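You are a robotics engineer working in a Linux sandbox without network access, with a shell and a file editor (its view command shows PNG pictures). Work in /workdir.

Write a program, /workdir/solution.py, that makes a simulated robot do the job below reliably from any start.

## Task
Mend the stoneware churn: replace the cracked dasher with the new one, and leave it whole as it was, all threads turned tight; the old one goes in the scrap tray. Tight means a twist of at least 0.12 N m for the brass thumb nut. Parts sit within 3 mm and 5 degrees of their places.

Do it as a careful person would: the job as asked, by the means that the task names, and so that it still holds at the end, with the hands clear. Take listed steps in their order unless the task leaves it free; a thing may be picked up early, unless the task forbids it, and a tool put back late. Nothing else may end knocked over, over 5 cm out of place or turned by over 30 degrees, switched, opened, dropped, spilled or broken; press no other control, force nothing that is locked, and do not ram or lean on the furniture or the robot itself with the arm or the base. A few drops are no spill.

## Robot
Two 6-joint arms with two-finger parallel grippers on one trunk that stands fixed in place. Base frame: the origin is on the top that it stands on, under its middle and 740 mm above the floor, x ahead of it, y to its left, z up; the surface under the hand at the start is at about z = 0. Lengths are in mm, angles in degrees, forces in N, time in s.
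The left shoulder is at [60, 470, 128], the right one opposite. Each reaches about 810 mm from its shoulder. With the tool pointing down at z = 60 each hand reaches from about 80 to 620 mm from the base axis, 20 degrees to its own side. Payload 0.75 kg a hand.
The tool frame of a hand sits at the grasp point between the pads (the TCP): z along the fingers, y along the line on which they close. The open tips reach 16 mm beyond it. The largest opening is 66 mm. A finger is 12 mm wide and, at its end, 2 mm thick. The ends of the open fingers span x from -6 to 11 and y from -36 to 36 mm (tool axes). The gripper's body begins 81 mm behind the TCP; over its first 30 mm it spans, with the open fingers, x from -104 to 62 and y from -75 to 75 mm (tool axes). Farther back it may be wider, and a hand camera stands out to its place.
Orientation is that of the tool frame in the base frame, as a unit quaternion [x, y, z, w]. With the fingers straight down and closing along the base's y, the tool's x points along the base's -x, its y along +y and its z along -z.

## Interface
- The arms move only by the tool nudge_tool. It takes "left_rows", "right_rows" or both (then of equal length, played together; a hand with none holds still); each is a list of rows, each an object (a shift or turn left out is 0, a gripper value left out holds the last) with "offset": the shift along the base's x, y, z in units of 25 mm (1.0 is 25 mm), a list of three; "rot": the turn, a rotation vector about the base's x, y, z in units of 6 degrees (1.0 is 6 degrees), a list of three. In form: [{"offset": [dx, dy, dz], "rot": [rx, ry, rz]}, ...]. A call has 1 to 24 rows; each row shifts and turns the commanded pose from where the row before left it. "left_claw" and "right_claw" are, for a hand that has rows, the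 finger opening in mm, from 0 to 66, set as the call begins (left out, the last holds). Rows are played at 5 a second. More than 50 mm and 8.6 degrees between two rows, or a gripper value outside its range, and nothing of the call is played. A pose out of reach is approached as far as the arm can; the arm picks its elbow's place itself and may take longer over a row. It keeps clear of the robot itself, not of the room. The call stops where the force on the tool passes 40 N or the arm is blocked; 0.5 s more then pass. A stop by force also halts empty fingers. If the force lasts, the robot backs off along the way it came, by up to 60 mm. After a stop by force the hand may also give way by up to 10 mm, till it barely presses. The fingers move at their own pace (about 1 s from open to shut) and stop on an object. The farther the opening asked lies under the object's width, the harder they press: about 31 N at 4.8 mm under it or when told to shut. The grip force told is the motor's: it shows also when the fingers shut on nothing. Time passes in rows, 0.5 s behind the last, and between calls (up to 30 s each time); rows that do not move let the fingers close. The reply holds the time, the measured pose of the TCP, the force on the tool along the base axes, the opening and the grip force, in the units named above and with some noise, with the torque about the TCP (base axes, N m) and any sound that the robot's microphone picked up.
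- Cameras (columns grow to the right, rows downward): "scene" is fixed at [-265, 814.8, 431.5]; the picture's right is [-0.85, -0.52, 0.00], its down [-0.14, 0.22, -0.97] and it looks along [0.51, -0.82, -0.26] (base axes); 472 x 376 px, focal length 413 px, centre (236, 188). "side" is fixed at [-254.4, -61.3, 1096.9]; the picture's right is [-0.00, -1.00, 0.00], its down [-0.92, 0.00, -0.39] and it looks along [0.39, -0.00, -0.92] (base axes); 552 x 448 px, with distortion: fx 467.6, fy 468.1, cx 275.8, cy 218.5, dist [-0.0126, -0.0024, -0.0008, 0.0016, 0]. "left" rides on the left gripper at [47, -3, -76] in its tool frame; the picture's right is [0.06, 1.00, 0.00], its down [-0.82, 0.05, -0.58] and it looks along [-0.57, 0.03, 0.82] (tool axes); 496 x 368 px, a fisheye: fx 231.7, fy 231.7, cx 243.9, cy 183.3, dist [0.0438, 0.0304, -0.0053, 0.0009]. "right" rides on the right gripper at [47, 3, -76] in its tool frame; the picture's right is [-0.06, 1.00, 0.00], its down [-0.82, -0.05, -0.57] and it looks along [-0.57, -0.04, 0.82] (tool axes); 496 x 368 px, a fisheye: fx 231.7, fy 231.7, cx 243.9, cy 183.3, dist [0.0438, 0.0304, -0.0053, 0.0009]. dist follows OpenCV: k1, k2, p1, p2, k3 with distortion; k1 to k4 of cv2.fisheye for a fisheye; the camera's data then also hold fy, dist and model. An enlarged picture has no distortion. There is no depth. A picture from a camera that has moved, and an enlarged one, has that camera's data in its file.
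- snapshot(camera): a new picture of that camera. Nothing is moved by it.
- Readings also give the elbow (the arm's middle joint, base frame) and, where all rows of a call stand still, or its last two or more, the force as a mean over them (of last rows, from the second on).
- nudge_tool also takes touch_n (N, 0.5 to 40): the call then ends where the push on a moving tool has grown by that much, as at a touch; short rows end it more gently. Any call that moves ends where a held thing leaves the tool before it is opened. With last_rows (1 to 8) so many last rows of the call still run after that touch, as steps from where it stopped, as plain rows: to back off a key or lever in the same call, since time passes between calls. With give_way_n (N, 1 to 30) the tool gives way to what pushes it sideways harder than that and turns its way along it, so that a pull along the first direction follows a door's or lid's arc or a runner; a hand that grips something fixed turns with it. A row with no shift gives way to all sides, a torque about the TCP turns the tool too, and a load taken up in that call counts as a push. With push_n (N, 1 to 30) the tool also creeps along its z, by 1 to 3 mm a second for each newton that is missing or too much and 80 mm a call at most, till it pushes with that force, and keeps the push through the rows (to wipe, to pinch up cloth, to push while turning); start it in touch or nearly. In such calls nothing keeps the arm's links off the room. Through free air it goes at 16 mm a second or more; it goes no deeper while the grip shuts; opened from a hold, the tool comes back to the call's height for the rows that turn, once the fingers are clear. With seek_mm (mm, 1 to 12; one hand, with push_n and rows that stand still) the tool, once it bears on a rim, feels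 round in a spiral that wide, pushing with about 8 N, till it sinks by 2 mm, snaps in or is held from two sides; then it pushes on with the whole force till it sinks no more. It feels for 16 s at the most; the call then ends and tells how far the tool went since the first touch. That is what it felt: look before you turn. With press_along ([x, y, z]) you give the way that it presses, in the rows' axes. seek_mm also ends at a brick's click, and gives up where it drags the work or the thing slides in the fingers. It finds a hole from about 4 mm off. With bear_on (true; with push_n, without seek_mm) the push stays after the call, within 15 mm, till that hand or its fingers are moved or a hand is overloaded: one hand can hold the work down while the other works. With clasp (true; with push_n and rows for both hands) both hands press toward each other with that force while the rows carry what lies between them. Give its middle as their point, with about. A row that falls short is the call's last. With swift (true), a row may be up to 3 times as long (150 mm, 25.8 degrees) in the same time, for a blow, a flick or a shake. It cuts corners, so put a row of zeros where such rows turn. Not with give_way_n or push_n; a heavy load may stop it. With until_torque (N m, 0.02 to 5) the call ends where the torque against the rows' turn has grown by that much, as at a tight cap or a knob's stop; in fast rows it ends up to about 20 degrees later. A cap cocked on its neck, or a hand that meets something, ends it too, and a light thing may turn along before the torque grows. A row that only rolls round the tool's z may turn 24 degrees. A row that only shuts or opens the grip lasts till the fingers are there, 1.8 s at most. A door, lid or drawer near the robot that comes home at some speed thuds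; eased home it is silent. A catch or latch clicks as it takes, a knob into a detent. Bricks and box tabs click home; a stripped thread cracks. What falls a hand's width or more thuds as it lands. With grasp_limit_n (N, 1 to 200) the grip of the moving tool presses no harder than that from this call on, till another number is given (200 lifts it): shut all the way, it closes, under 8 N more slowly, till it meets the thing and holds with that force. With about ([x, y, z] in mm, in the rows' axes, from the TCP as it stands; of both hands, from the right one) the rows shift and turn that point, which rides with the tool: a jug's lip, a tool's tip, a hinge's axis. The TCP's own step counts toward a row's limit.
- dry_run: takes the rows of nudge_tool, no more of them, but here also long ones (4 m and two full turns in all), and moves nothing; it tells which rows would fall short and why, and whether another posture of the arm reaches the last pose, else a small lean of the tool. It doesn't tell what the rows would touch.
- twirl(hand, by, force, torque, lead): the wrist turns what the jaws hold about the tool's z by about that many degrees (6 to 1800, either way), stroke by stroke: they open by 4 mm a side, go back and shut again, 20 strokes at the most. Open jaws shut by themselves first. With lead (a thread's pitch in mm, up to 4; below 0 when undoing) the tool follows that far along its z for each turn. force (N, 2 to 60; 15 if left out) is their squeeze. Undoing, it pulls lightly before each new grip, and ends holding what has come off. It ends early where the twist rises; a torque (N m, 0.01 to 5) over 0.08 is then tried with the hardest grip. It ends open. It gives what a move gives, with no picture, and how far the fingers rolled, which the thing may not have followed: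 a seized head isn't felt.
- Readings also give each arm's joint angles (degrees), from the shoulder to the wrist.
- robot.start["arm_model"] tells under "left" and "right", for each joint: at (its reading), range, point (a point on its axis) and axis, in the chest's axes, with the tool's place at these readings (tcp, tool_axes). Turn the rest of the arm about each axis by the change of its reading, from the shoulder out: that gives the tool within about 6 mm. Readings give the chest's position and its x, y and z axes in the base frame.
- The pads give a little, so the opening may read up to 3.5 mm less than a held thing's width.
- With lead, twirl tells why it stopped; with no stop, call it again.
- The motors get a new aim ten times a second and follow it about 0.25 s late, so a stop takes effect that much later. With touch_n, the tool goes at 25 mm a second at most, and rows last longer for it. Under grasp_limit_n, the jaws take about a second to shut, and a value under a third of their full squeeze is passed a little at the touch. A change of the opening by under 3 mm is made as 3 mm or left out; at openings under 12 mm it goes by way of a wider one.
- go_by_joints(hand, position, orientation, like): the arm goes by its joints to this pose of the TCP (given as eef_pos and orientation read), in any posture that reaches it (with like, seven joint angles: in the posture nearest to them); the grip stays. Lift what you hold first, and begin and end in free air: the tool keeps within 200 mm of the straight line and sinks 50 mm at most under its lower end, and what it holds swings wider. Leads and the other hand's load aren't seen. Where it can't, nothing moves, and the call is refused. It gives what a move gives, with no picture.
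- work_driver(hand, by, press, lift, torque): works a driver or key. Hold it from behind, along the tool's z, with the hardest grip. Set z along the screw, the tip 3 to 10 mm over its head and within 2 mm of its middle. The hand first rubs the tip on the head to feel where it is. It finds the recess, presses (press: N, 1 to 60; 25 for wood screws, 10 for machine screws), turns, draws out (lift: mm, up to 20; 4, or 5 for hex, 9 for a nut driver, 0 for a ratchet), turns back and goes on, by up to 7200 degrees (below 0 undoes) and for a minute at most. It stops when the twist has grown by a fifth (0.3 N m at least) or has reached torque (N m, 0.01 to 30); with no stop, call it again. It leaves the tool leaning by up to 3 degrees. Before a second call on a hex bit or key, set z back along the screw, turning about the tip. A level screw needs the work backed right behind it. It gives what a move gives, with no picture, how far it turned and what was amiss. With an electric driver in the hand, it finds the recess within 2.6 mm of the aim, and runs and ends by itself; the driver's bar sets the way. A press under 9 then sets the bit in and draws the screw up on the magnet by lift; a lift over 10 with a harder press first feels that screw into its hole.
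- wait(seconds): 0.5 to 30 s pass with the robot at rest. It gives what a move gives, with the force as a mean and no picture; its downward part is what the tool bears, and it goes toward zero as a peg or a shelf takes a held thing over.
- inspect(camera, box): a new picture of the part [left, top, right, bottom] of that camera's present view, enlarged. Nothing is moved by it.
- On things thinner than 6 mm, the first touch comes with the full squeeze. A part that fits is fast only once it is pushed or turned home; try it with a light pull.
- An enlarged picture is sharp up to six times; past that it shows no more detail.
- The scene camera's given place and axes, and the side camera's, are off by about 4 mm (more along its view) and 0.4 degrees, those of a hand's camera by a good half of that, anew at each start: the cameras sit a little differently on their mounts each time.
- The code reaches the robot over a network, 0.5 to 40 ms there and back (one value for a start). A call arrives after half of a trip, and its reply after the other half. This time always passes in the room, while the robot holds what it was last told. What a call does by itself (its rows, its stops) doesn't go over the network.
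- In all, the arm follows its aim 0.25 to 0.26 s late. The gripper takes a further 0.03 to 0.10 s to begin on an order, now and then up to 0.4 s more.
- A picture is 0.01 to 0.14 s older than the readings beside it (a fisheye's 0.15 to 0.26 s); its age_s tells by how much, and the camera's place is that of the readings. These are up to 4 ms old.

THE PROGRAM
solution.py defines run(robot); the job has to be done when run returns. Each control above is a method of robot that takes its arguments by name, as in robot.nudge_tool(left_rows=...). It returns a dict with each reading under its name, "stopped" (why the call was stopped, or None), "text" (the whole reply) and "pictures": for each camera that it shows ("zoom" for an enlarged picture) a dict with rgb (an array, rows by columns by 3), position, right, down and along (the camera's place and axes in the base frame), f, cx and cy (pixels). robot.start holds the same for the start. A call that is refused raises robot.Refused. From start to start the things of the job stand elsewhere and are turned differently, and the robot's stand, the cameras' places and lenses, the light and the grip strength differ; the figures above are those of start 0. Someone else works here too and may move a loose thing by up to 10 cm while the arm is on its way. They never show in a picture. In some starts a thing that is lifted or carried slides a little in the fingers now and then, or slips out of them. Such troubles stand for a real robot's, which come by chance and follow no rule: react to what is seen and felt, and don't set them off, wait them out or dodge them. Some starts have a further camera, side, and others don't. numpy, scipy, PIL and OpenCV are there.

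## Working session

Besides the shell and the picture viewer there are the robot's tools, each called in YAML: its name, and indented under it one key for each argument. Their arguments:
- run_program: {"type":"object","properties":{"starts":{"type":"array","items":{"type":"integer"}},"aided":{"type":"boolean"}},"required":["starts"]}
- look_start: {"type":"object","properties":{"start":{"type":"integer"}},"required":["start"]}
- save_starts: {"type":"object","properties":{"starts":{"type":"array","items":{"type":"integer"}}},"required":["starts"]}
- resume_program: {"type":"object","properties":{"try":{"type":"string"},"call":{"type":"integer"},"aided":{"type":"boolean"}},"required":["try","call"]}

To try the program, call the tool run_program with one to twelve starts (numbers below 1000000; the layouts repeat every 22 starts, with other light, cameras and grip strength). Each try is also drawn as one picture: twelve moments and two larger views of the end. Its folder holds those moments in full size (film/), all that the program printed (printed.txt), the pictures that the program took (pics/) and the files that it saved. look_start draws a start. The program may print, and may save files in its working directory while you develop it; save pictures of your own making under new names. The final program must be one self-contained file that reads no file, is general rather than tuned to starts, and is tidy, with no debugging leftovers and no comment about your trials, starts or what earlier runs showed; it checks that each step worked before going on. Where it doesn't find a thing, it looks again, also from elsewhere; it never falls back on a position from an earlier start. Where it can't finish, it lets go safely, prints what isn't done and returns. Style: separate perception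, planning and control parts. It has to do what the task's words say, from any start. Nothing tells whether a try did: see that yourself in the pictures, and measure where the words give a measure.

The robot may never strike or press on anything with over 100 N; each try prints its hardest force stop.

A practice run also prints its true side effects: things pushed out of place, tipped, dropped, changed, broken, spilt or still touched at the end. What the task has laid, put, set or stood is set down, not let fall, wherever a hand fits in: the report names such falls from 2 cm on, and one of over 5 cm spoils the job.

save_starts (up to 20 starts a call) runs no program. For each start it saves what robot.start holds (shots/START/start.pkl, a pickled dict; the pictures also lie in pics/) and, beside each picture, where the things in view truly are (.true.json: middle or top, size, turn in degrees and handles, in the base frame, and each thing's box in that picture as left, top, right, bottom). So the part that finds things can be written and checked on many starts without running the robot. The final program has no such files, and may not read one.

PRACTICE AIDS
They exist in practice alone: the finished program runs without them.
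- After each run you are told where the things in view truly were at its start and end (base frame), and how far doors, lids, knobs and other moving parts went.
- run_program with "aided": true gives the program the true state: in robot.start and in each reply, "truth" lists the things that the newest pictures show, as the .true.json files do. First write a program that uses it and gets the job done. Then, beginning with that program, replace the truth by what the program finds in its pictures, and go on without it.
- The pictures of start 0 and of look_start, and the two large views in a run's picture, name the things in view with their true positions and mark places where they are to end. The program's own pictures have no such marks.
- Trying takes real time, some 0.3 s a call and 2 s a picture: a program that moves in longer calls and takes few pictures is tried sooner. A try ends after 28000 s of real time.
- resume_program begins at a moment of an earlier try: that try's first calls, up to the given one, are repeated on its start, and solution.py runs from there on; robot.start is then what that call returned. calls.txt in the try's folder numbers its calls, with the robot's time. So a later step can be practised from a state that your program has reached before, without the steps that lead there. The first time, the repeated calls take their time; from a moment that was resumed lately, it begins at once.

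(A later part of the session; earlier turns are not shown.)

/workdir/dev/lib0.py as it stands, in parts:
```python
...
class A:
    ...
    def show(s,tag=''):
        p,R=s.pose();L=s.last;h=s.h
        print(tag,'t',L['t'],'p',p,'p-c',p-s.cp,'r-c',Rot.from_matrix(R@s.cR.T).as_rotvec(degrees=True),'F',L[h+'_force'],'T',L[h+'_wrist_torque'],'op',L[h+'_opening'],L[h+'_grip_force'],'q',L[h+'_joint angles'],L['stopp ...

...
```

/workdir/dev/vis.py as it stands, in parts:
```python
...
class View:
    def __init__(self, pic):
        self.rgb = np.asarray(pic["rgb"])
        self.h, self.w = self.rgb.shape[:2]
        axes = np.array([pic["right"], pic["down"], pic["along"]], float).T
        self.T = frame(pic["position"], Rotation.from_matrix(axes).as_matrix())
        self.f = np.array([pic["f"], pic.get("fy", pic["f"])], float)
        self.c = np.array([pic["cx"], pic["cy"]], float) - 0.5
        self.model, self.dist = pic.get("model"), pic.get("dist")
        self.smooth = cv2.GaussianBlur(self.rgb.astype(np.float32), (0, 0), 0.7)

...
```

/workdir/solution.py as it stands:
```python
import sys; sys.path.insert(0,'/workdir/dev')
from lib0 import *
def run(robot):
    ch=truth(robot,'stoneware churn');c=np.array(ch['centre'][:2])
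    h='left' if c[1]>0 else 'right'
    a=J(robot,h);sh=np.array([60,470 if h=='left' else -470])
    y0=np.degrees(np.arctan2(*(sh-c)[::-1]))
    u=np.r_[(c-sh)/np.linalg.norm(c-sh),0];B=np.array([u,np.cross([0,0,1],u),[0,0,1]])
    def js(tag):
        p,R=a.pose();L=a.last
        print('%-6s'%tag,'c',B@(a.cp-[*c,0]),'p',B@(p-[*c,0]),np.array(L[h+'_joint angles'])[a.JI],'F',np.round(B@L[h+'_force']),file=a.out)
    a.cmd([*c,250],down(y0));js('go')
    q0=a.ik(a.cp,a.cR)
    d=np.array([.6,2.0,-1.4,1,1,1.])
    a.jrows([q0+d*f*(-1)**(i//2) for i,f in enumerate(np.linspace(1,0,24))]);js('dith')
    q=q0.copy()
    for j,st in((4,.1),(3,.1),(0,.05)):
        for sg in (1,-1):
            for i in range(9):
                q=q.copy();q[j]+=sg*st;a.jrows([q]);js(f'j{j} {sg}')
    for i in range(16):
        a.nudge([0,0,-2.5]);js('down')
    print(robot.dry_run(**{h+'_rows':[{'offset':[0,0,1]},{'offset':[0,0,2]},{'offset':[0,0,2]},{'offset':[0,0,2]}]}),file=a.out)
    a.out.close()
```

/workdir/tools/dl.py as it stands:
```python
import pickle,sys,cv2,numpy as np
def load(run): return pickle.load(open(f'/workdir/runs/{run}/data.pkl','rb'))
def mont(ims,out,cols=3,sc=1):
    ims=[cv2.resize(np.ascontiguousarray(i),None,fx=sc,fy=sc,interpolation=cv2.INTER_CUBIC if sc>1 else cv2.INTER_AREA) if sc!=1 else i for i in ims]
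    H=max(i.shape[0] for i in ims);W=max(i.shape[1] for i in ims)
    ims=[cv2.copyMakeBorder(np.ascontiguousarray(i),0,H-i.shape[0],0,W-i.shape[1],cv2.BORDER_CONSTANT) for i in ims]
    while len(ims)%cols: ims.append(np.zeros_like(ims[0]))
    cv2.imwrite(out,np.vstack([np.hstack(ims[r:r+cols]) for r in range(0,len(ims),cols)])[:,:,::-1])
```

```bash
mkdir -p /workdir/dev/src && cd /workdir/dev && cat geo1.py | head -30; python - <<'E'
import pickle
G,_=pickle.load(open('geo2.pkl','rb'));print({k:round(float(v),2) for k,v in G.items()})
E
cat > src/10_geometry.py <<'E'
"""Replace the cracked dasher of the stoneware churn.

Lengths are in mm and angles in degrees; a pose is a 4 x 4 matrix.
"""
import cv2
import numpy as np
from scipy.spatial.transform import Rotation

UP = np.array([0.0, 0.0, 1.0])


class Trouble(Exception):
    """A step that did not work."""


# ============================================================================
# Geometry
# ============================================================================

def frame(place=(0, 0, 0), axes=np.eye(3)):
    T = np.eye(4)
    T[:3, :3], T[:3, 3] = axes, place
    return T


def turn(rotation_vector):
    return cv2.Rodrigues(np.radians(np.asarray(rotation_vector, float)))[0]


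def turn_of(axes):
    return Rotation.from_matrix(axes).as_rotvec(degrees=True)


def upright(x=0.0, y=0.0, z=0.0, yaw=0.0):
    return frame((x, y, z), turn((0, 0, yaw)))


def raised(T, height):
    return upright(z=height) @ T


def inv(T):
    return frame(-T[:3, :3].T @ T[:3, 3], T[:3, :3].T)


def apply(T, points):
    return np.asarray(points, float) @ T[:3, :3].T + T[:3, 3]


def exp6(change):
    return frame(change[:3], turn(change[3:]))


def log6(T):
    return np.r_[T[:3, 3], turn_of(T[:3, :3])]


def norm(v):
    return np.linalg.norm(v, axis=-1)


def unit(v):
    v = np.asarray(v, float)
    return v / (norm(v)[..., None] + 1e-12)


def wrap(angle, period=360.0):
    return (angle + period / 2) % period - period / 2


def bearing(v):
    return np.degrees(np.arctan2(v[1], v[0]))


def yaw_of(T):
    return bearing(T[:2, 0])


def tilt_of(T):
    return np.degrees(np.arccos(np.clip(T[2, 2], -1, 1)))


def ring(radius, count, phase=0.0):
    angles = np.radians(phase + np.arange(count) * 360.0 / count)
    return radius * np.c_[np.cos(angles), np.sin(angles)]


def rect(x0, x1, y0, y1):
    return np.array([(x0, y0), (x1, y0), (x1, y1), (x0, y1)], float)
E
cat > src/20_shapes.py <<'E'
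# ============================================================================
# Perception: shapes, and fitting them to the edges in a picture
# ============================================================================

class Shape:
    """A body as samples along its edges, and as convex solids that hide what lies behind them."""

    def __init__(self):
        self.edges = np.zeros((0, 15))  # point, tangent, normals and widths of the two faces, weight
        self.tubes = np.zeros((0, 5))   # point on an upright axis, radius, side
        self.solids = []                # half-spaces: normal, offset

    def _edge(self, points, tangent, normal_a, normal_b, width_a, width_b, weight):
        columns = (points, tangent, normal_a, normal_b, [width_a, width_b, weight])
        self.edges = np.vstack([self.edges, np.hstack([np.broadcast_to(c, points.shape) for c in columns])])

    def lathe(self, profile, at=(0, 0), count=48, rungs=4, weights=None):
        """A turned body. The profile of (radius, height) runs outwards, up, inwards and down a bore."""
        profile = np.array(profile, float)
        out, middle = np.c_[ring(1, count, 180 / count), np.zeros(count)], np.r_[at, 0.0]
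        steps = np.diff(profile, axis=0)
        normals = [(step[1] * out - step[0] * UP) / norm(step) for step in steps]
        for i, weight in enumerate(weights or [1] * (len(profile) - 2)):
            if weight:
                points = middle + profile[i + 1, 0] * out + profile[i + 1, 1] * UP
                self._edge(points, np.cross(UP, out), normals[i], normals[i + 1], *norm(steps[i:i + 2]), weight)
        for (r0, z0), (r1, z1) in zip(profile, profile[1:]):
            if z1 <= z0:
                continue
            if abs(r1 - r0) < 0.2 * (z1 - z0):
                for k in (np.arange(rungs) + 0.5) / max(rungs, 1):
                    rung = [*at, z0 + k * (z1 - z0), r0 + k * (r1 - r0)]
                    self.tubes = np.vstack([self.tubes, rung + [1], rung + [-1]])
            faces = unit(np.c_[ring(z1 - z0, 24), np.full(24, r0 - r1)])
            feet = middle + np.c_[ring(0.99 * r0, 24), np.full(24, z0)]
            self.solids.append(np.vstack([np.c_[faces, (faces * feet).sum(1)], [0, 0, 1, z1], [0, 0, -1, -z0]]))
        return self

    def prism(self, polygon, z0, z1, along=6, up=2, top=1, bottom=1):
        """An upright prism on a convex, anticlockwise polygon."""
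        corners = np.c_[polygon, np.zeros(len(polygon))]
        sides = np.roll(corners, -1, 0) - corners
        lengths, normals = norm(sides), unit(np.cross(sides, UP))
        counts = zip(np.broadcast_to(along, len(corners)), np.broadcast_to(up, len(corners)))
        for i, (n, m) in enumerate(counts):
            for z, sign, weight in ((z1, 1, top), (z0, -1, bottom)):
                if weight and n:
                    points = corners[i] + spread(n) * sides[i] + z * UP
                    self._edge(points, unit(sides[i]), normals[i], sign * UP, z1 - z0, lengths[i - 1], weight)
            if m:
                points = corners[i] + (z0 + spread(m) * (z1 - z0)) * UP
                self._edge(points, UP, normals[i - 1], normals[i], lengths[i - 1], lengths[i], 1)
        self.solids.append(np.vstack([np.c_[normals, (normals * corners).sum(1)], [0, 0, 1, z1], [0, 0, -1, -z0]]))
        return self

    def wedge(self, near, far, around, lengthwise):
        """A convex body between two quadrilaterals, sampled round the near one and along its length."""
        near, far = np.array(near, float), np.array(far, float)
        middle = np.vstack([near, far]).mean(0)

        def plane(p, q, r):
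            normal = unit(np.cross(q - p, r - p))
            normal *= np.sign(normal @ (p - middle))
            return np.r_[normal, normal @ p]

        sides = [plane(near[i], near[(i + 1) % 4], far[i]) for i in range(4)]
        cap = plane(*near[:3])
        for i in range(4):
            for end, face, n in ((near[(i + 1) % 4], cap, around[i]), (far[i], sides[i - 1], lengthwise[i])):
                if n:
                    self._edge(near[i] + spread(n) * (end - near[i]), unit(end - near[i]), face[:3], sides[i][:3], 0, 0, 1)
        self.solids.append(np.array(sides + [cap, plane(*far[:3])]))
        return self

    def add(self, other, T=np.eye(4)):
        edges, tubes = other.edges.copy(), other.tubes.copy()
        edges[:, :3], tubes[:, :3] = apply(T, edges[:, :3]), apply(T, tubes[:, :3])
        for k in (3, 6, 9):
            edges[:, k:k + 3] = edges[:, k:k + 3] @ T[:3, :3].T
        self.edges, self.tubes = np.vstack([self.edges, edges]), np.vstack([self.tubes, tubes])
        self.solids += other.placed(T)
        return self

    def placed(self, T):
        """The solids, moved to the pose T."""
        turned = [solid[:, :3] @ T[:3, :3].T for solid in self.solids]
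        return [np.c_[n, solid[:, 3] + n @ T[:3, 3]] for n, solid in zip(turned, self.solids)]

    def outline(self, eye, focal):
        """All samples as seen from the eye: points, tangents and weights (0 where no edge shows)."""
        e, u = self.edges, self.tubes
        ray = eye - e[:, :3]
        a, b = (unit(ray) * e[:, 6:9]).sum(1), (unit(ray) * e[:, 9:12]).sum(1)
        crease = np.minimum(a * e[:, 12], b * e[:, 13]) * focal / norm(ray) > 3
        away = eye[:2] - u[:, :2]
        angle = np.arctan2(away[:, 1], away[:, 0]) + u[:, 4] * np.arccos(np.minimum(u[:, 3] / (norm(away) + 1e-6), 1))
        grazed = u[:, :3] + u[:, 3:4] * np.c_[np.cos(angle), np.sin(angle), np.zeros(len(u))]
        return (np.vstack([e[:, :3], grazed]), np.vstack([e[:, 3:6], np.tile(UP, (len(u), 1))]),
                np.r_[e[:, 14] * ((a * b < 0) + 0.5 * crease), norm(away) > 1.3 * u[:, 3]])


def spread(count):
    return ((np.arange(count) + 0.5) / count)[:, None]


def hidden(points, eye, solids, grow=0.0):
    """Which points have one of the solids between them and the eye."""
    result = np.zeros(len(points), bool)
    for solid in solids:
        gap = solid[:, 3] + grow - points @ solid[:, :3].T
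        rate = (eye - points) @ solid[:, :3].T
        share = gap / np.where(np.abs(rate) < 1e-9, 1e-9, rate)
        enter = np.where(rate < -1e-9, share, 0).max(1)
        leave = np.where(rate >= -1e-9, share, 1).min(1)
        result |= np.maximum(enter, 0) < np.minimum(leave, 1)
    return result


class View:
    """A picture with its lens; its methods take points in the camera's frame."""

    def __init__(self, picture):
        self.rgb = np.asarray(picture["rgb"])
        self.size = np.array(self.rgb.shape[1::-1])
        axes = np.array([picture["right"], picture["down"], picture["along"]], float).T
        self.pose = frame(picture["position"], Rotation.from_matrix(axes).as_matrix())
        self.focal = np.array([picture["f"], picture.get("fy", picture["f"])], float)
        self.centre = np.array([picture["cx"], picture["cy"]], float) - 0.5
        self.fisheye, self.dist = picture.get("model") == "fisheye", picture.get("dist")
        self.smooth = cv2.GaussianBlur(self.rgb.astype(np.float32), (0, 0), 0.7)

    def pixels(self, points):
        if self.fisheye:
            r = norm(points[..., :2]) + 1e-9
            angle = np.minimum(np.arctan2(r, points[..., 2]), 1.6)
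            flat = points[..., :2] * (angle * np.polyval([*self.dist[::-1], 1], angle ** 2) / r)[..., None]
        else:
            flat = points[..., :2] / np.maximum(points[..., 2:], 1e-3)
            if self.dist is not None:
                flat = flat * np.polyval([*self.dist[1::-1], 1], np.minimum(norm(flat) ** 2, 2))[..., None]
        return flat * self.focal + self.centre

    def inside(self, pixels, margin=0):
        return ((pixels >= margin) & (pixels <= self.size - 1 - margin)).all(-1)

    def visible(self, shape, T, blockers):
        """The samples of a shape that show: points, pixels, normals in the picture, and weights."""
        eye = inv(T)[:3, 3]
        points, tangents, weights = shape.outline(eye, self.focal[0])
        ahead = apply(T, points)
        pixels = self.pixels(ahead)
        keep = np.flatnonzero((weights > 0) & self.inside(pixels, 3) & (ahead[:, 2] > 5))
        keep = keep[~hidden(points[keep], eye, shape.solids, -0.15)]
        keep = keep[~hidden(ahead[keep], np.zeros(3), blockers)]
        step = self.pixels(apply(T, points[keep] + 0.5 * tangents[keep])) - pixels[keep]
        return points[keep], pixels[keep], unit(np.c_[-step[:, 1], step[:, 0]]), weights[keep]

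    def edges_near(self, pixels, normals, reach):
        """Offset and strength of the likeliest edge along each normal."""
        offsets = np.arange(-reach - 1, reach + 1.01, 0.5)
        lines = pixels[:, None] + offsets[None, :, None] * normals[:, None]
        across = (normals[:, ::-1] * [1, -1])[:, None]
        profile = sum(cv2.remap(self.smooth, (lines + k * across).astype(np.float32), None, cv2.INTER_LINEAR,
                                borderMode=cv2.BORDER_REPLICATE) for k in (-1.5, 0, 1.5)) / 3
        slope, offsets = norm(profile[:, 2:] - profile[:, :-2]), offsets[1:-1]
        peak = (slope[:, 1:-1] >= slope[:, :-2]) & (slope[:, 1:-1] > slope[:, 2:])
        score = peak * np.sqrt(slope[:, 1:-1]) * np.exp(-0.5 * (offsets[1:-1] / (0.7 * reach)) ** 2)
        best, rows = score.argmax(1) + 1, np.arange(len(pixels))
        a, b, c = (slope[rows, best + k] for k in (-1, 0, 1))
        found = score.max(1) > 0
        return found * (offsets[best] + 0.25 * (a - c) / np.minimum(a - 2 * b + c, -1e-6)), found * b

    def fit(self, shape, guess, doubt, blockers=()):
        """Fit a shape, starting at a guessed pose with the covariance doubt.

        Gives the pose, its covariance, and the share of the outline that lies on edges.
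        """
        def slopes(T, points, normals):
            moved = [self.pixels(apply(T @ step, points)) for step in SMALL_STEPS]
            return ((np.array(moved) - self.pixels(apply(T, points))) * normals).sum(2).T / SMALL_STEP

        T, prior, reach, rounds = guess, np.linalg.inv(doubt), None, 0
        while rounds < 3:
            points, pixels, normals, weights = self.visible(shape, T, blockers)
            if len(points) < 10:
                return guess, doubt, 0.0
            J = slopes(T, points, normals)
            if reach is None:
                reach = np.clip(2 + 2 * np.sqrt(((J @ doubt) * J).sum(1).mean()), 4, 30)
            offsets, strength = self.edges_near(pixels, normals, round(reach))
            targets = pixels + offsets[:, None] * normals
            for k in range(4):
                miss = ((self.pixels(apply(T, points)) - targets) * normals).sum(1)
                tolerance = max(0.5, reach / (3 + 1.5 * k))
                trust = weights * np.clip((strength - 3) / 12, 0, 1) / (1 + (miss / tolerance) ** 2) ** 1.5
                information = (J.T * trust) @ J + prior
                T = T @ exp6(-np.linalg.solve(information, (J.T * trust) @ miss + prior @ log6(inv(guess) @ T)))
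            reach = max(2.0, 0.72 * reach)
            rounds += reach == 2
        matched = (np.abs(miss) < 1.0) & (strength > 5)
        return T, np.linalg.inv(information), weights @ matched / weights.sum()


SMALL_STEP = 0.01
SMALL_STEPS = [exp6(SMALL_STEP * step) for step in np.eye(6)]
E
```

```text
import sys;sys.path[:0]=['/workdir/tools','/workdir/dev']
from dl import *
from vis import *
G=dict(bx=90,by=80,bz=12,bzb=10.5,lr=66,lz0=108,lz1=116,lz2=118,lr2=64,br=22,bz1=127,bz2=128,br2=21,hr=16.5,hz0=129,hz1=142,nr=12.3,nz=154,nh=3,kx=56,kr=7.5,kz0=140,kz1=169,aw=6,az1=140,az0=134,ax=63,cr=64)
def model(g,crank=True):
    s=Shape()
    s.prism(rect(-g['bx'],g['bx'],-g['by'],g['by']),0,g['bzb'],n=14,side=0,bottom=0)
    s.lathe([(0,12),(g['cr'],12),(g['cr'],108),(0,108)],weights=[0,0],nt=0)
    s.lathe([(0,g['lz0']),(g['lr'],g['lz0']),(g['lr'],g['lz1']),(g['lr2'],g['lz2']),(22,g['lz2'])],n=90,nt=0)
    s.lathe([(30,g['lz2']),(g['br'],g['lz2']),(g['br'],g['bz1']),(g['br2'],g['bz2']),(11,g['bz2'])],n=40,nt=0,weights=[0.5,1,1])
    s.lathe([(0,142),(13,142),(13,g['nz']-1),(g['nr'],g['nz']),(g['nh'],g['nz']),(g['nh'],150)],n=32,nt=0,weights=[0,0,1,0.5])
    c=Shape()
    c.lathe([(0,g['hz0']),(g['hr'],g['hz0']),(g['hr'],g['hz1']),(8,g['hz1'])],n=36,nt=3)
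    c.prism(rect(14,g['ax'],-g['aw'],g['aw']),g['az0'],g['az1'],n=[8,2,8,0],side=0)
    c.lathe([(0,g['kz0']),(g['kr'],g['kz0']),(g['kr'],g['kz1']),(0,g['kz1'])],at=(g['kx'],0),weights=[0,0],nt=5)
    s.add(c,frame((0,0,135))@frame(R=turn((0,g.get('ct',3),g.get('cy',0))))@frame((g.get('cdx',0),0,-135)))
    return s
def dark_blockers(op):
    return []
if __name__=='__main__':
    ims=[]
    for run in ('006_start0','006_start9','006_start15'):
        d=load(run);ch=[t for t in d['start']['truth'] if t['name']=='stoneware churn'][0]
        W=upright(*ch['centre'][:2],0,ch['yaw'])
        for i in (0,29):
            v=View(d['log'][i]['pic'])
            ims.append(draw(v,[(model(G),inv(v.T)@W)],1))
    mont(ims,'view/a.png',3)
{'bx': 90.0, 'by': 80.05, 'bz': 12.0, 'bzb': 15.13, 'lr': 65.96, 'lz0': 103.93, 'lz1': 114.82, 'lz2': 117.81, 'lr2': 62.93, 'br': 23.02, 'bz1': 126.82, 'bz2': 127.8, 'br2': 21.98, 'hr': 16.94, 'hz0': 129.14, 'hz1': 141.36, 'nr': 12.5, 'nz': 154.0, 'nh': 3.3, 'kx': 56.29, 'kr': 8.79, 'kz0': 140.0, 'kz1': 169.0, 'aw': 6.59, 'az1': 136.71, 'az0': 133.44, 'ax': 63.0, 'cr': 63.0, 'ct': 2.76, 'cy': -0.05, 'cdx': 0.33}
```

```bash
cd /workdir/dev && cat > src/25_parts.py <<'E'
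# ============================================================================
# Perception: the parts, each with its origin on its axis, at its foot
# ============================================================================

def fingers(opening):
    shape = Shape()
    for side in (-1, 1):
        inner, root = opening / 2, opening / 2 + 3.5
        tip = [(x, side * y, 16) for x, y in rect(-1.85, 8.2, inner, inner + 1.6)]
        shape.wedge(tip, [(x, side * y, -20) for x, y in rect(-14.8, 15.2, root, root + 14.4)], [6, 1, 6, 0], [16, 0, 16, 0])
    return shape


def finger_shadow(opening):
    """The fingers with a margin, as things that hide others."""
    shape = Shape()
    for side in (-1, 1):
        inner = opening / 2 - 1.5
        tip = [(x, side * y, 17.5) for x, y in rect(-3.5, 9.5, inner, inner + 5)]
        shape.wedge(tip, [(x, side * y, -60) for x, y in rect(-31, 25, inner, inner + 38)], [0] * 4, [0] * 4)
    return shape


CROCK = (Shape().prism(rect(-90, 90, -80, 80), 0, 15.1, along=14, up=0, bottom=0)
         .lathe([(0, 15), (63, 15), (63, 106), (0, 106)], weights=[0, 0], rungs=0))
LID = (Shape().lathe([(0, 6), (66, 6), (66, 14.9), (62.9, 17.8), (23, 17.8)], count=90, rungs=0)
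       .lathe([(30, 17.8), (23, 17.8), (23, 26.8), (22, 27.8), (11, 27.8)], count=40, rungs=0, weights=[0.5, 1, 1]))
CRANK = (Shape().lathe([(0, 0), (17, 0), (17, 12.3), (8, 12.3)], count=36, rungs=3)
         .prism(rect(14, 63, -6.6, 6.6), 4, 9, along=[8, 2, 8, 0], up=0)
         .lathe([(0, 11), (8.8, 11), (8.8, 40), (0, 40)], at=(56, 0), weights=[0, 0], rungs=5))
NUT = Shape().lathe([(0, 0), (13.3, 0), (13.3, 11), (12.5, 12), (3.3, 12), (3.3, 8)], count=32, rungs=0, weights=[0, 0, 1, 0.5])
CHURN = Shape().add(CROCK).add(LID, upright(z=100)).add(CRANK, frame((0, 0, 129), turn((0, 2.8, 0)))).add(NUT, upright(z=142))
E
cat > src/30_estimate.py <<'E'
# ============================================================================
# Perception: where the hands and the things truly are
# ============================================================================

class Linkage:
    """The joints of one arm, found in closed form from the pose of its tool."""

    def __init__(self, start, hand):
        model = start["arm_model"][hand]
        chest = frame(start["chest position"], np.array(start["chest axes"], float).T)
        points = apply(chest, list(model["point"]) + [model["tcp"]])
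        self.shoulder = points[1]
        self.upper, self.fore, self.hand = norm(np.diff(points[1::2], axis=0))

    def wrist(self, T):
        return T[:3, 3] - self.hand * T[:3, 2]

    def joints(self, T):
        """A point on each joint's axis, and the axes."""
        wrist = self.wrist(T)
        span = wrist - self.shoulder
        length = min(norm(span), self.upper + self.fore - 1)
        across = unit(np.cross(UP, span))
        along = (length ** 2 + self.upper ** 2 - self.fore ** 2) / (2 * length)
        elbow = self.shoulder + along * unit(span) + np.sqrt(self.upper ** 2 - along ** 2) * np.cross(unit(span), across)
        fore = unit(wrist - elbow)
        return ([self.shoulder, self.shoulder, elbow, wrist, wrist, wrist],
                [UP, across, across, fore, unit(np.cross(fore, T[:3, 2])), T[:3, 2]])

    def bent(self, T, offsets):
        """Where the tool is if the joints are off their readings by these angles."""
        result = np.eye(4)
        for point, axis, offset in zip(*self.joints(T), offsets):
            axes = turn(axis * offset)
            result = result @ frame(point - axes @ point, axes)
        return result @ T


class World:
    """A Kalman filter over the errors of both arms and the poses of the things that stand about.

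    Each arm has six joint offsets, a shift of its readings, and the pose of its camera on the tool.
    Each thing has a pose. All are kept as changes to a reference.
    """
    ARM_DOUBT = [1.5, 1.5, 1.5, 2.0, 2.0, 4.0, 1.0, 1.0, 1.0]
    MOUNT_DOUBT = [0.25, 0.25, 0.4, 0.1, 0.1, 0.1]

    def __init__(self, start):
        self.links = {hand: Linkage(start, hand) for hand in HANDS}
        self.state, self.doubt = np.zeros(0), np.zeros((0, 0))
        self.slots, self.reference = {}, {}

    def enter(self, name, reference, deviations):
        """Add an entry to the filter, or begin it anew."""
        if name not in self.slots:
            self.slots[name] = np.arange(len(deviations)) + len(self.state)
            self.state = np.pad(self.state, (0, len(deviations)))
            self.doubt = np.pad(self.doubt, (0, len(deviations)))
        slot = self.slots[name]
        self.reference[name], self.state[slot] = reference, 0
        self.doubt[slot, :] = self.doubt[:, slot] = 0
        self.doubt[slot, slot] = np.square(deviations)

    def enter_arm(self, hand, mount):
        self.enter(hand, None, self.ARM_DOUBT)
        self.enter(hand + " camera", mount, self.MOUNT_DOUBT)

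    def pose(self, name, state=None):
        return self.reference[name] @ exp6((self.state if state is None else state)[self.slots[name]])

    def tool(self, hand, reading, state=None):
        """The true pose of a tool whose pose is read."""
        errors = (self.state if state is None else state)[self.slots[hand]]
        return frame(errors[6:]) @ self.links[hand].bent(reading, errors[:6])

    def reading_at(self, hand, goal):
        """The pose that is read when the tool truly is at the goal."""
        reading = goal
        for _ in range(4):
            reading = reading @ inv(self.tool(hand, reading)) @ goal
        return reading

    def camera(self, hand, reading, state=None):
        return self.tool(hand, reading, state) @ self.pose(hand + " camera", state)

    def expect(self, hand, reading, name):
        """The pose of a thing in a hand's camera, and its derivative by the state."""
        def relative(state):
            return inv(self.camera(hand, reading, state)) @ self.pose(name, state)

        T = relative(self.state)
        slopes = np.zeros((6, len(self.state)))
        for i in np.concatenate([self.slots[key] for key in (hand, hand + " camera", name)]):
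            state = self.state.copy()
            state[i] += SMALL_STEP
            slopes[:, i] = log6(inv(T) @ relative(state)) / SMALL_STEP
        return T, slopes

    def observe(self, hand, reading, name, shape, view, blockers, needed):
        """Fit a thing in a hand's picture and, if enough of its outline matches, learn from it."""
        saved = self.state.copy()
        for final in (False, True):
            guess, slopes = self.expect(hand, reading, name)
            doubt = slopes @ self.doubt @ slopes.T + model_doubt(shape, guess)
            T, left, match = view.fit(shape, guess, doubt, blockers)
            change = log6(inv(guess) @ T)
            gain = self.doubt @ slopes.T @ np.linalg.inv(doubt)
            self.state = self.state + gain @ change
            if match >= needed and (final or norm(change) < 2):
                self.doubt = self.doubt - gain @ (doubt - left) @ gain.T
                return match
        self.state = saved
        return match


def model_doubt(shape, T):
    """What the filter leaves unexplained in a pose: most along the line of sight, and for small things."""
    points = shape.edges[:, :3]
    middle, size = points.mean(0), np.sqrt(points.var(0).sum())
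    sight = inv(T)[:3, 3] - middle
    doubt = np.diag(np.square([0.15] * 3 + [0.04 + 3 / size] * 3))
    doubt[:3, :3] += np.outer(sight, sight) * (0.1 / size) ** 2
    lever = np.eye(6)
    lever[:3, 3:] = np.radians(np.cross(np.eye(3), middle))
    return lever @ doubt @ lever.T


HANDS = ("left", "right")
E
cat > src/50_plan.py <<'E'
# ============================================================================
# Planning
# ============================================================================

FLIP = np.diag([1.0, -1.0, -1.0])


def hand_at(place, heading, lean=0.0):
    """A tool pose with the camera towards the heading, leaning its back that way by the given angle."""
    return frame(place, turn((0, 0, heading)) @ turn((0, lean, 0)) @ FLIP)


def polar(link, T):
    """A tool pose as seen from the shoulder: bearing, radius, height, two leans and the roll."""
    span = T[:3, 3] - link.shoulder
    swing = bearing(span)
    angles = Rotation.from_matrix(turn((0, 0, -swing - 180)) @ T[:3, :3] @ FLIP).as_euler("YXZ", degrees=True)
    return np.r_[swing, norm(span[:2]), T[2, 3], angles]


def from_polar(link, p):
    axes = turn((0, 0, p[0] + 180)) @ Rotation.from_euler("YXZ", p[3:], degrees=True).as_matrix() @ FLIP
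    return frame(np.r_[link.shoulder[:2] + ring(p[1], 1, p[0])[0], p[2]], axes)


def between(A, B, share):
    return frame(A[:3, 3] + share * (B[:3, 3] - A[:3, 3]), turn(share * turn_of(B[:3, :3] @ A[:3, :3].T)) @ A[:3, :3])


def line(A, B, step=25.0, swing=6.0):
    count = int(max(norm(B[:3, 3] - A[:3, 3]) / step, norm(turn_of(B[:3, :3] @ A[:3, :3].T)) / swing)) + 1
    return [between(A, B, (k + 1) / count) for k in range(count)]


def arc(link, A, B, step=30.0, swing=7.0):
    """Poses from A to B that swing round the shoulder and keep the wrist within its range."""
    a, b = polar(link, A), polar(link, B)
    d = b - a
    length = norm([np.radians(d[0]) * max(a[1], b[1]), d[1], d[2]])
    count = int(max(length / step, (abs(d[0] + d[5]) + norm(d[3:5])) / swing)) + 1
    return [from_polar(link, a + d * (k + 1) / count) for k in range(count)]
E
cat > src/60_control.py <<'E'
# ============================================================================
# Control
# ============================================================================

class Arm:
    """One arm, moved in true poses.

    Every order is a change from where the tool is read to be, so repeating it works off sag and friction.
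    """

    def __init__(self, robot, world, hand):
        self.robot, self.world, self.hand = robot, world, hand
        self.link, self.reply = world.links[hand], robot.start
        view = View(robot.start["pictures"][hand])
        told = inv(view.pose) @ self.reading
        T, _, _ = view.fit(fingers(self.opening), told, np.diag(np.square([3, 3, 3, 0.25, 0.25, 0.25])))
        world.enter_arm(hand, inv(T))

    @property
    def reading(self):
        axes = Rotation.from_quat(self.reply[self.hand + "_orientation"]).as_matrix()
        return frame(self.reply[self.hand + "_eef_pos"], axes)

    @property
    def pose(self):
        return self.world.tool(self.hand, self.reading)

    @property
    def camera(self):
        return self.world.camera(self.hand, self.reading)

    @property
    def opening(self):
        return self.reply[self.hand + "_opening"]

    def play(self, rows, claw=None, **options):
        if claw is not None:
            options[self.hand + "_claw"] = float(claw)
        for first in range(0, len(rows), 24):
            self.reply = self.robot.nudge_tool(**{self.hand + "_rows": rows[first:first + 24]}, **options)
            if self.reply["stopped"]:
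                return False
        return True

    def follow(self, poses, rest=0, **options):
        """Move through true poses. Tells whether the move ran to its end."""
        readings = [self.reading] + [self.world.reading_at(self.hand, T) for T in poses]
        rows = [{"offset": ((B[:3, 3] - A[:3, 3]) / 25).tolist(), "rot": (turn_of(B[:3, :3] @ A[:3, :3].T) / 6).tolist()}
                for A, B in zip(readings, readings[1:])]
        return self.play(rows + [{}] * rest, **options)

    def move(self, goal, step=25.0, **options):
        return self.follow(line(self.pose, goal, step), **options)

    def swing(self, goal, **options):
        return self.follow(arc(self.link, self.pose, goal), **options)

    def picture(self, points=None):
        """A new picture from the hand's camera, enlarged round some points of its frame."""
        if points is None:
            return View(self.robot.snapshot(camera=self.hand)["pictures"][self.hand])
        wide = View(self.robot.start["pictures"][self.hand])
        pixels = wide.pixels(points)
        low, high = np.clip([pixels.min(0) - 10, pixels.max(0) + 10], 0, wide.size)
        if not 20 < (high - low).min() <= (high - low).max() < 240:
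            return self.picture()
        return View(self.robot.inspect(camera=self.hand, box=np.r_[low, high].tolist())["pictures"]["zoom"])

    def shadow(self):
        return finger_shadow(self.opening).placed(inv(self.world.pose(self.hand + " camera")))
E
cat > build.py <<'E'
import sys,glob
# build.py [extra files...] -> /workdir/solution.py
parts=[open(f).read().strip('\n') for f in sorted(glob.glob('/workdir/dev/src/*.py'))]
parts+=[open(f).read().strip('\n') for f in sys.argv[1:]]
open('/workdir/solution.py','w').write('\n\n\n'.join(parts)+'\n')
open('/workdir/dev/core.py','w').write('\n\n\n'.join(open(f).read().strip('\n') for f in sorted(glob.glob('/workdir/dev/src/*.py')))+'\n')
E
cat > xlib.py <<'E'
# ---- experiment helpers ----
import pickle
np.set_printoptions(precision=2,suppress=True,linewidth=220)
LOG=open('log.txt','w');REC=[]
def log(*a): print(*a,file=LOG,flush=True)
def draw(view,items,blockers=(),sc=2):
    im=cv2.resize(view.rgb,None,fx=sc,fy=sc,interpolation=cv2.INTER_CUBIC)
    for shape,T in items:
        P,uv,n,w=view.visible(shape,T,blockers)
        if not len(P):continue
        off,st=view.edges_near(uv,n,2)
        for q,o,s in zip(uv,off,st):
            cv2.circle(im,tuple(np.round(((q+.5)*sc-.5)*8).astype(int)),10,(0,0,255) if abs(o)<1 and s>5 else (255,0,255),-1,cv2.LINE_AA,3)
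    return im
def truth(reply,name):
    for t in reply.get('truth',[]):
        if t['name']==name:return t
def st(a,tag,goal=None):
    L=a.reply;h=a.hand;T=a.pose
    log('%-9s'%tag,'%6.1f'%L['t'],'p',T[:3,3],'' if goal is None else 'err %s %s'%(T[:3,3]-goal[:3,3],turn_of(T[:3,:3]@goal[:3,:3].T)),'F',np.round(L[h+'_force']),'T',np.round(L[h+'_wrist_torque'],2),'op',L[h+'_opening'],L[h+'_grip_force'],L['stopped'] or '')
def rec(a,tag,v,**k):
    REC.append(dict(tag=tag,rgb=v.rgb,pic=v.pic,cam=a.camera,tool=a.pose,mount=a.world.pose(a.hand+' camera'),reading=a.reading,op=a.opening,hand=a.hand,truth=a.reply.get('truth'),**k))
    pickle.dump(REC,open('data.pkl','wb'))
_vi=View.__init__
def _vinit(s,p): _vi(s,p);s.pic=p
View.__init__=_vinit
def see(a,name,shape,block=(),needed=0.5,tag=None):
    w=a.world;G=inv(a.camera)@w.pose(name)
    v=a.picture(apply(G,shape.edges[:,:3]));bl=a.shadow()+[s for sh,T in block for s in sh.placed(inv(a.camera)@T)]
    q=w.observe(a.hand,a.reading,name,shape,v,bl,needed);G2=inv(a.camera)@w.pose(name)
    log('see',name,'q %.2f'%q,'inn',log6(inv(G)@G2),'pose',log6(w.pose(name)),'dq',w.state[w.slots[a.hand]])
    rec(a,tag or name,v,T=G2)
    cv2.imwrite('fit%02d.png'%len(REC),draw(v,[(shape,G2)],bl)[:,:,::-1])
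def shot(a,tag,P=None,rad=30):
    v=a.picture(None if P is None else apply(inv(a.camera),P)+np.c_[ring(rad,8),np.zeros(8)]);rec(a,tag,v)
def servo(a,goal,n=4,tol=0.7,tag='servo'):
    for i in range(n):
        a.move(goal);st(a,tag,goal)
        if norm(a.pose[:3,3]-goal[:3,3])<tol:break
def glide(a,goal,step=5,tag='glide',maxn=60):
    """stepwise along z to goal, xy corrected"""
    for i in range(maxn):
        z=a.pose[2,3]-goal[2,3]
        if abs(z)<0.6:break
        g=raised(goal,z-np.clip(z,-step,step))
        ok=a.move(g,step=6);st(a,tag,goal)
        if not ok:break
E
cat > x1.py <<'E'
def run(robot):
    w=World(robot.start);arms={h:Arm(robot,w,h) for h in HANDS}
    ch=truth(robot.start,'stoneware churn');c=np.array(ch['centre'][:2])
    a=arms['left' if c[1]>0 else 'right']
    w.enter('churn',upright(*c,0,ch['yaw']),[1,1,.1,.05,.05,1])
    back=a.link.shoulder[:2]-c;h0=bearing(back);u=np.r_[unit(back),0]
    for dh,off,z,lean in((0,20,260,0),(40,10,235,0),(-40,10,235,0),(0,0,215,0)):
        g=hand_at(np.r_[c,z]+off*u,h0+dh,lean);a.swing(g,rest=2);st(a,'look',g)
        see(a,'churn',CHURN)
    C=w.pose('churn');c=C[:2,3]
    hd=h0+wrap(yaw_of(C)-h0,180)
    a.play([{}]*3,claw=42)
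    g=hand_at([*c,195],hd);a.swing(g);servo(a,g,2);see(a,'churn',CHURN)
    C=w.pose('churn');c=C[:2,3]
    g=hand_at([*c,160.5],hd);glide(a,g);shot(a,'atnut',[*c,150])
    for i in range(3):
        a.reply=robot.twirl(hand=a.hand,by=-360,lead=-1.5);st(a,'twirl',g);log(a.reply['text'],a.reply.keys())
        shot(a,'tw',[*c,150]);log(truth(a.reply,'brass thumb nut'),truth(a.reply,'red churn crank'))
E
python build.py xlib.py x1.py && python -c "
import sys;sys.path.insert(0,'/workdir/dev')
from core import *
import pickle
s=pickle.load(open('/workdir/shots/9/start.pkl','rb'))
class R: start=s
w=World(s);a=Arm(R,w,'left');print(log6(w.pose('left camera')),a.link.__dict__, polar(a.link,a.pose))
print(from_polar(a.link,polar(a.link,a.pose))-a.pose)
print(hand_at([0,0,0],180,20))
# lever check
m=np.array([10,20,30.]);d=np.array([0,0,0,.01,.02,.03]);print(log6(frame(m)@exp6(d)@frame(-m)),np.radians(np.cross(np.eye(3),m))@d[3:])
"
```

```text
[ 51.2739945   -3.08768741 -78.48128521 -28.10570668 -26.36434672
  83.76210203] {'shoulder': array([ 59.994, 469.788, 128.1  ]), 'upper': np.float64(305.88038825252266), 'fore': np.float64(300.0150876366513), 'hand': np.float64(199.71684956525118)} [-6.18519673e+01  4.81198536e+02  2.82500000e+02 -7.68376691e-01
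 -2.20026222e-02  6.17375233e+01]
[[ 1.11022302e-16  5.63785130e-17 -5.37764278e-17  0.00000000e+00]
 [ 1.12757026e-17 -1.11022302e-16 -4.68375339e-17 -5.68434189e-14]
 [ 5.55111512e-17 -4.85722573e-17  1.11022302e-16  0.00000000e+00]
 [ 0.00000000e+00  0.00000000e+00  0.00000000e+00  0.00000000e+00]]
[[-9.39692621e-01  1.22464680e-16  3.42020143e-01  0.00000000e+00]
 [ 1.15079156e-16  1.00000000e+00 -4.18853874e-17  0.00000000e+00]
 [-3.42020143e-01  0.00000000e+00 -9.39692621e-01  0.00000000e+00]
 [ 0.00000000e+00  0.00000000e+00  0.00000000e+00  1.00000000e+00]]
[0.   0.   0.   0.01 0.02 0.03] [ 2.36959507e-19 -1.18479754e-19  1.52850125e-19]
```

run_program:
  starts: [0,9]
  aided: true

```text
start 0: the program ran to its end; ended at 141 s after 26 calls; force stops 0; side effects: none; picture: runs/009_start0/film.png
truly, at the start (base frame, mm): stoneware churn middle [148.0, 242.0, 77.0], turned -92.0 degrees; new dasher middle [197.0, -1.0, 56.0], turned -63.0 degrees; wooden churn lid middle [148.0, 242.0, 114.0], turned -92.0 degrees; red churn crank middle [147.0, 216.0, 149.0], turned -92.0 degrees; brass thumb nut middle [148.0, 242.0, 148.0], turned -92.0 degrees; crock scrap top [103.0, -232.0, 4.0], turned -74.0 degrees; leaflet middle [441.0, 28.0, 133.0], turned -100.0 degrees; scrap tray middle [103.0, -232.0, 18.0], turned -74.0 degrees
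truly, at the end (base frame, mm): stoneware churn middle [148.0, 242.0, 77.0], turned -92.0 degrees; new dasher middle [197.0, -1.0, 56.0], turned -63.0 degrees; wooden churn lid middle [148.0, 242.0, 114.0], turned -92.0 degrees; red churn crank middle [148.0, 215.0, 149.0], turned -89.0 degrees; brass thumb nut middle [148.0, 242.0, 151.0], turned -110.0 degrees; crock scrap top [103.0, -232.0, 4.0], turned -74.0 degrees; leaflet middle [441.0, 28.0, 133.0], turned -100.0 degrees; scrap tray middle [103.0, -232.0, 18.0], turned -74.0 degrees

start 9: the program ran to its end; ended at 204 s after 32 calls; force stops 0; side effects: none; picture: runs/009_start9/film.png
truly, at the start (base frame, mm): stoneware churn middle [215.0, 8.0, 77.0], turned -101.0 degrees; new dasher middle [37.0, -141.0, 56.0], turned -98.0 degrees; wooden churn lid middle [215.0, 8.0, 114.0], turned -101.0 degrees; red churn crank middle [210.0, -18.0, 149.0], turned -101.0 degrees; brass thumb nut middle [215.0, 8.0, 148.0], turned -101.0 degrees; crock scrap top [236.0, -295.0, 4.0], turned -88.0 degrees; leaflet middle [508.0, -178.0, 133.0], turned -85.0 degrees; scrap tray middle [236.0, -295.0, 18.0], turned -88.0 degrees
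truly, at the end (base frame, mm): stoneware churn middle [215.0, 8.0, 77.0], turned -101.0 degrees; new dasher middle [37.0, -141.0, 56.0], turned -98.0 degrees; wooden churn lid middle [215.0, 8.0, 114.0], turned -101.0 degrees; red churn crank middle [210.0, -19.0, 149.0], turned -99.0 degrees; brass thumb nut middle [215.0, 8.0, 150.0], turned 20.0 degrees; crock scrap top [236.0, -295.0, 4.0], turned -88.0 degrees; leaflet middle [508.0, -178.0, 133.0], turned -85.0 degrees; scrap tray middle [236.0, -295.0, 18.0], turned -88.0 degrees
```

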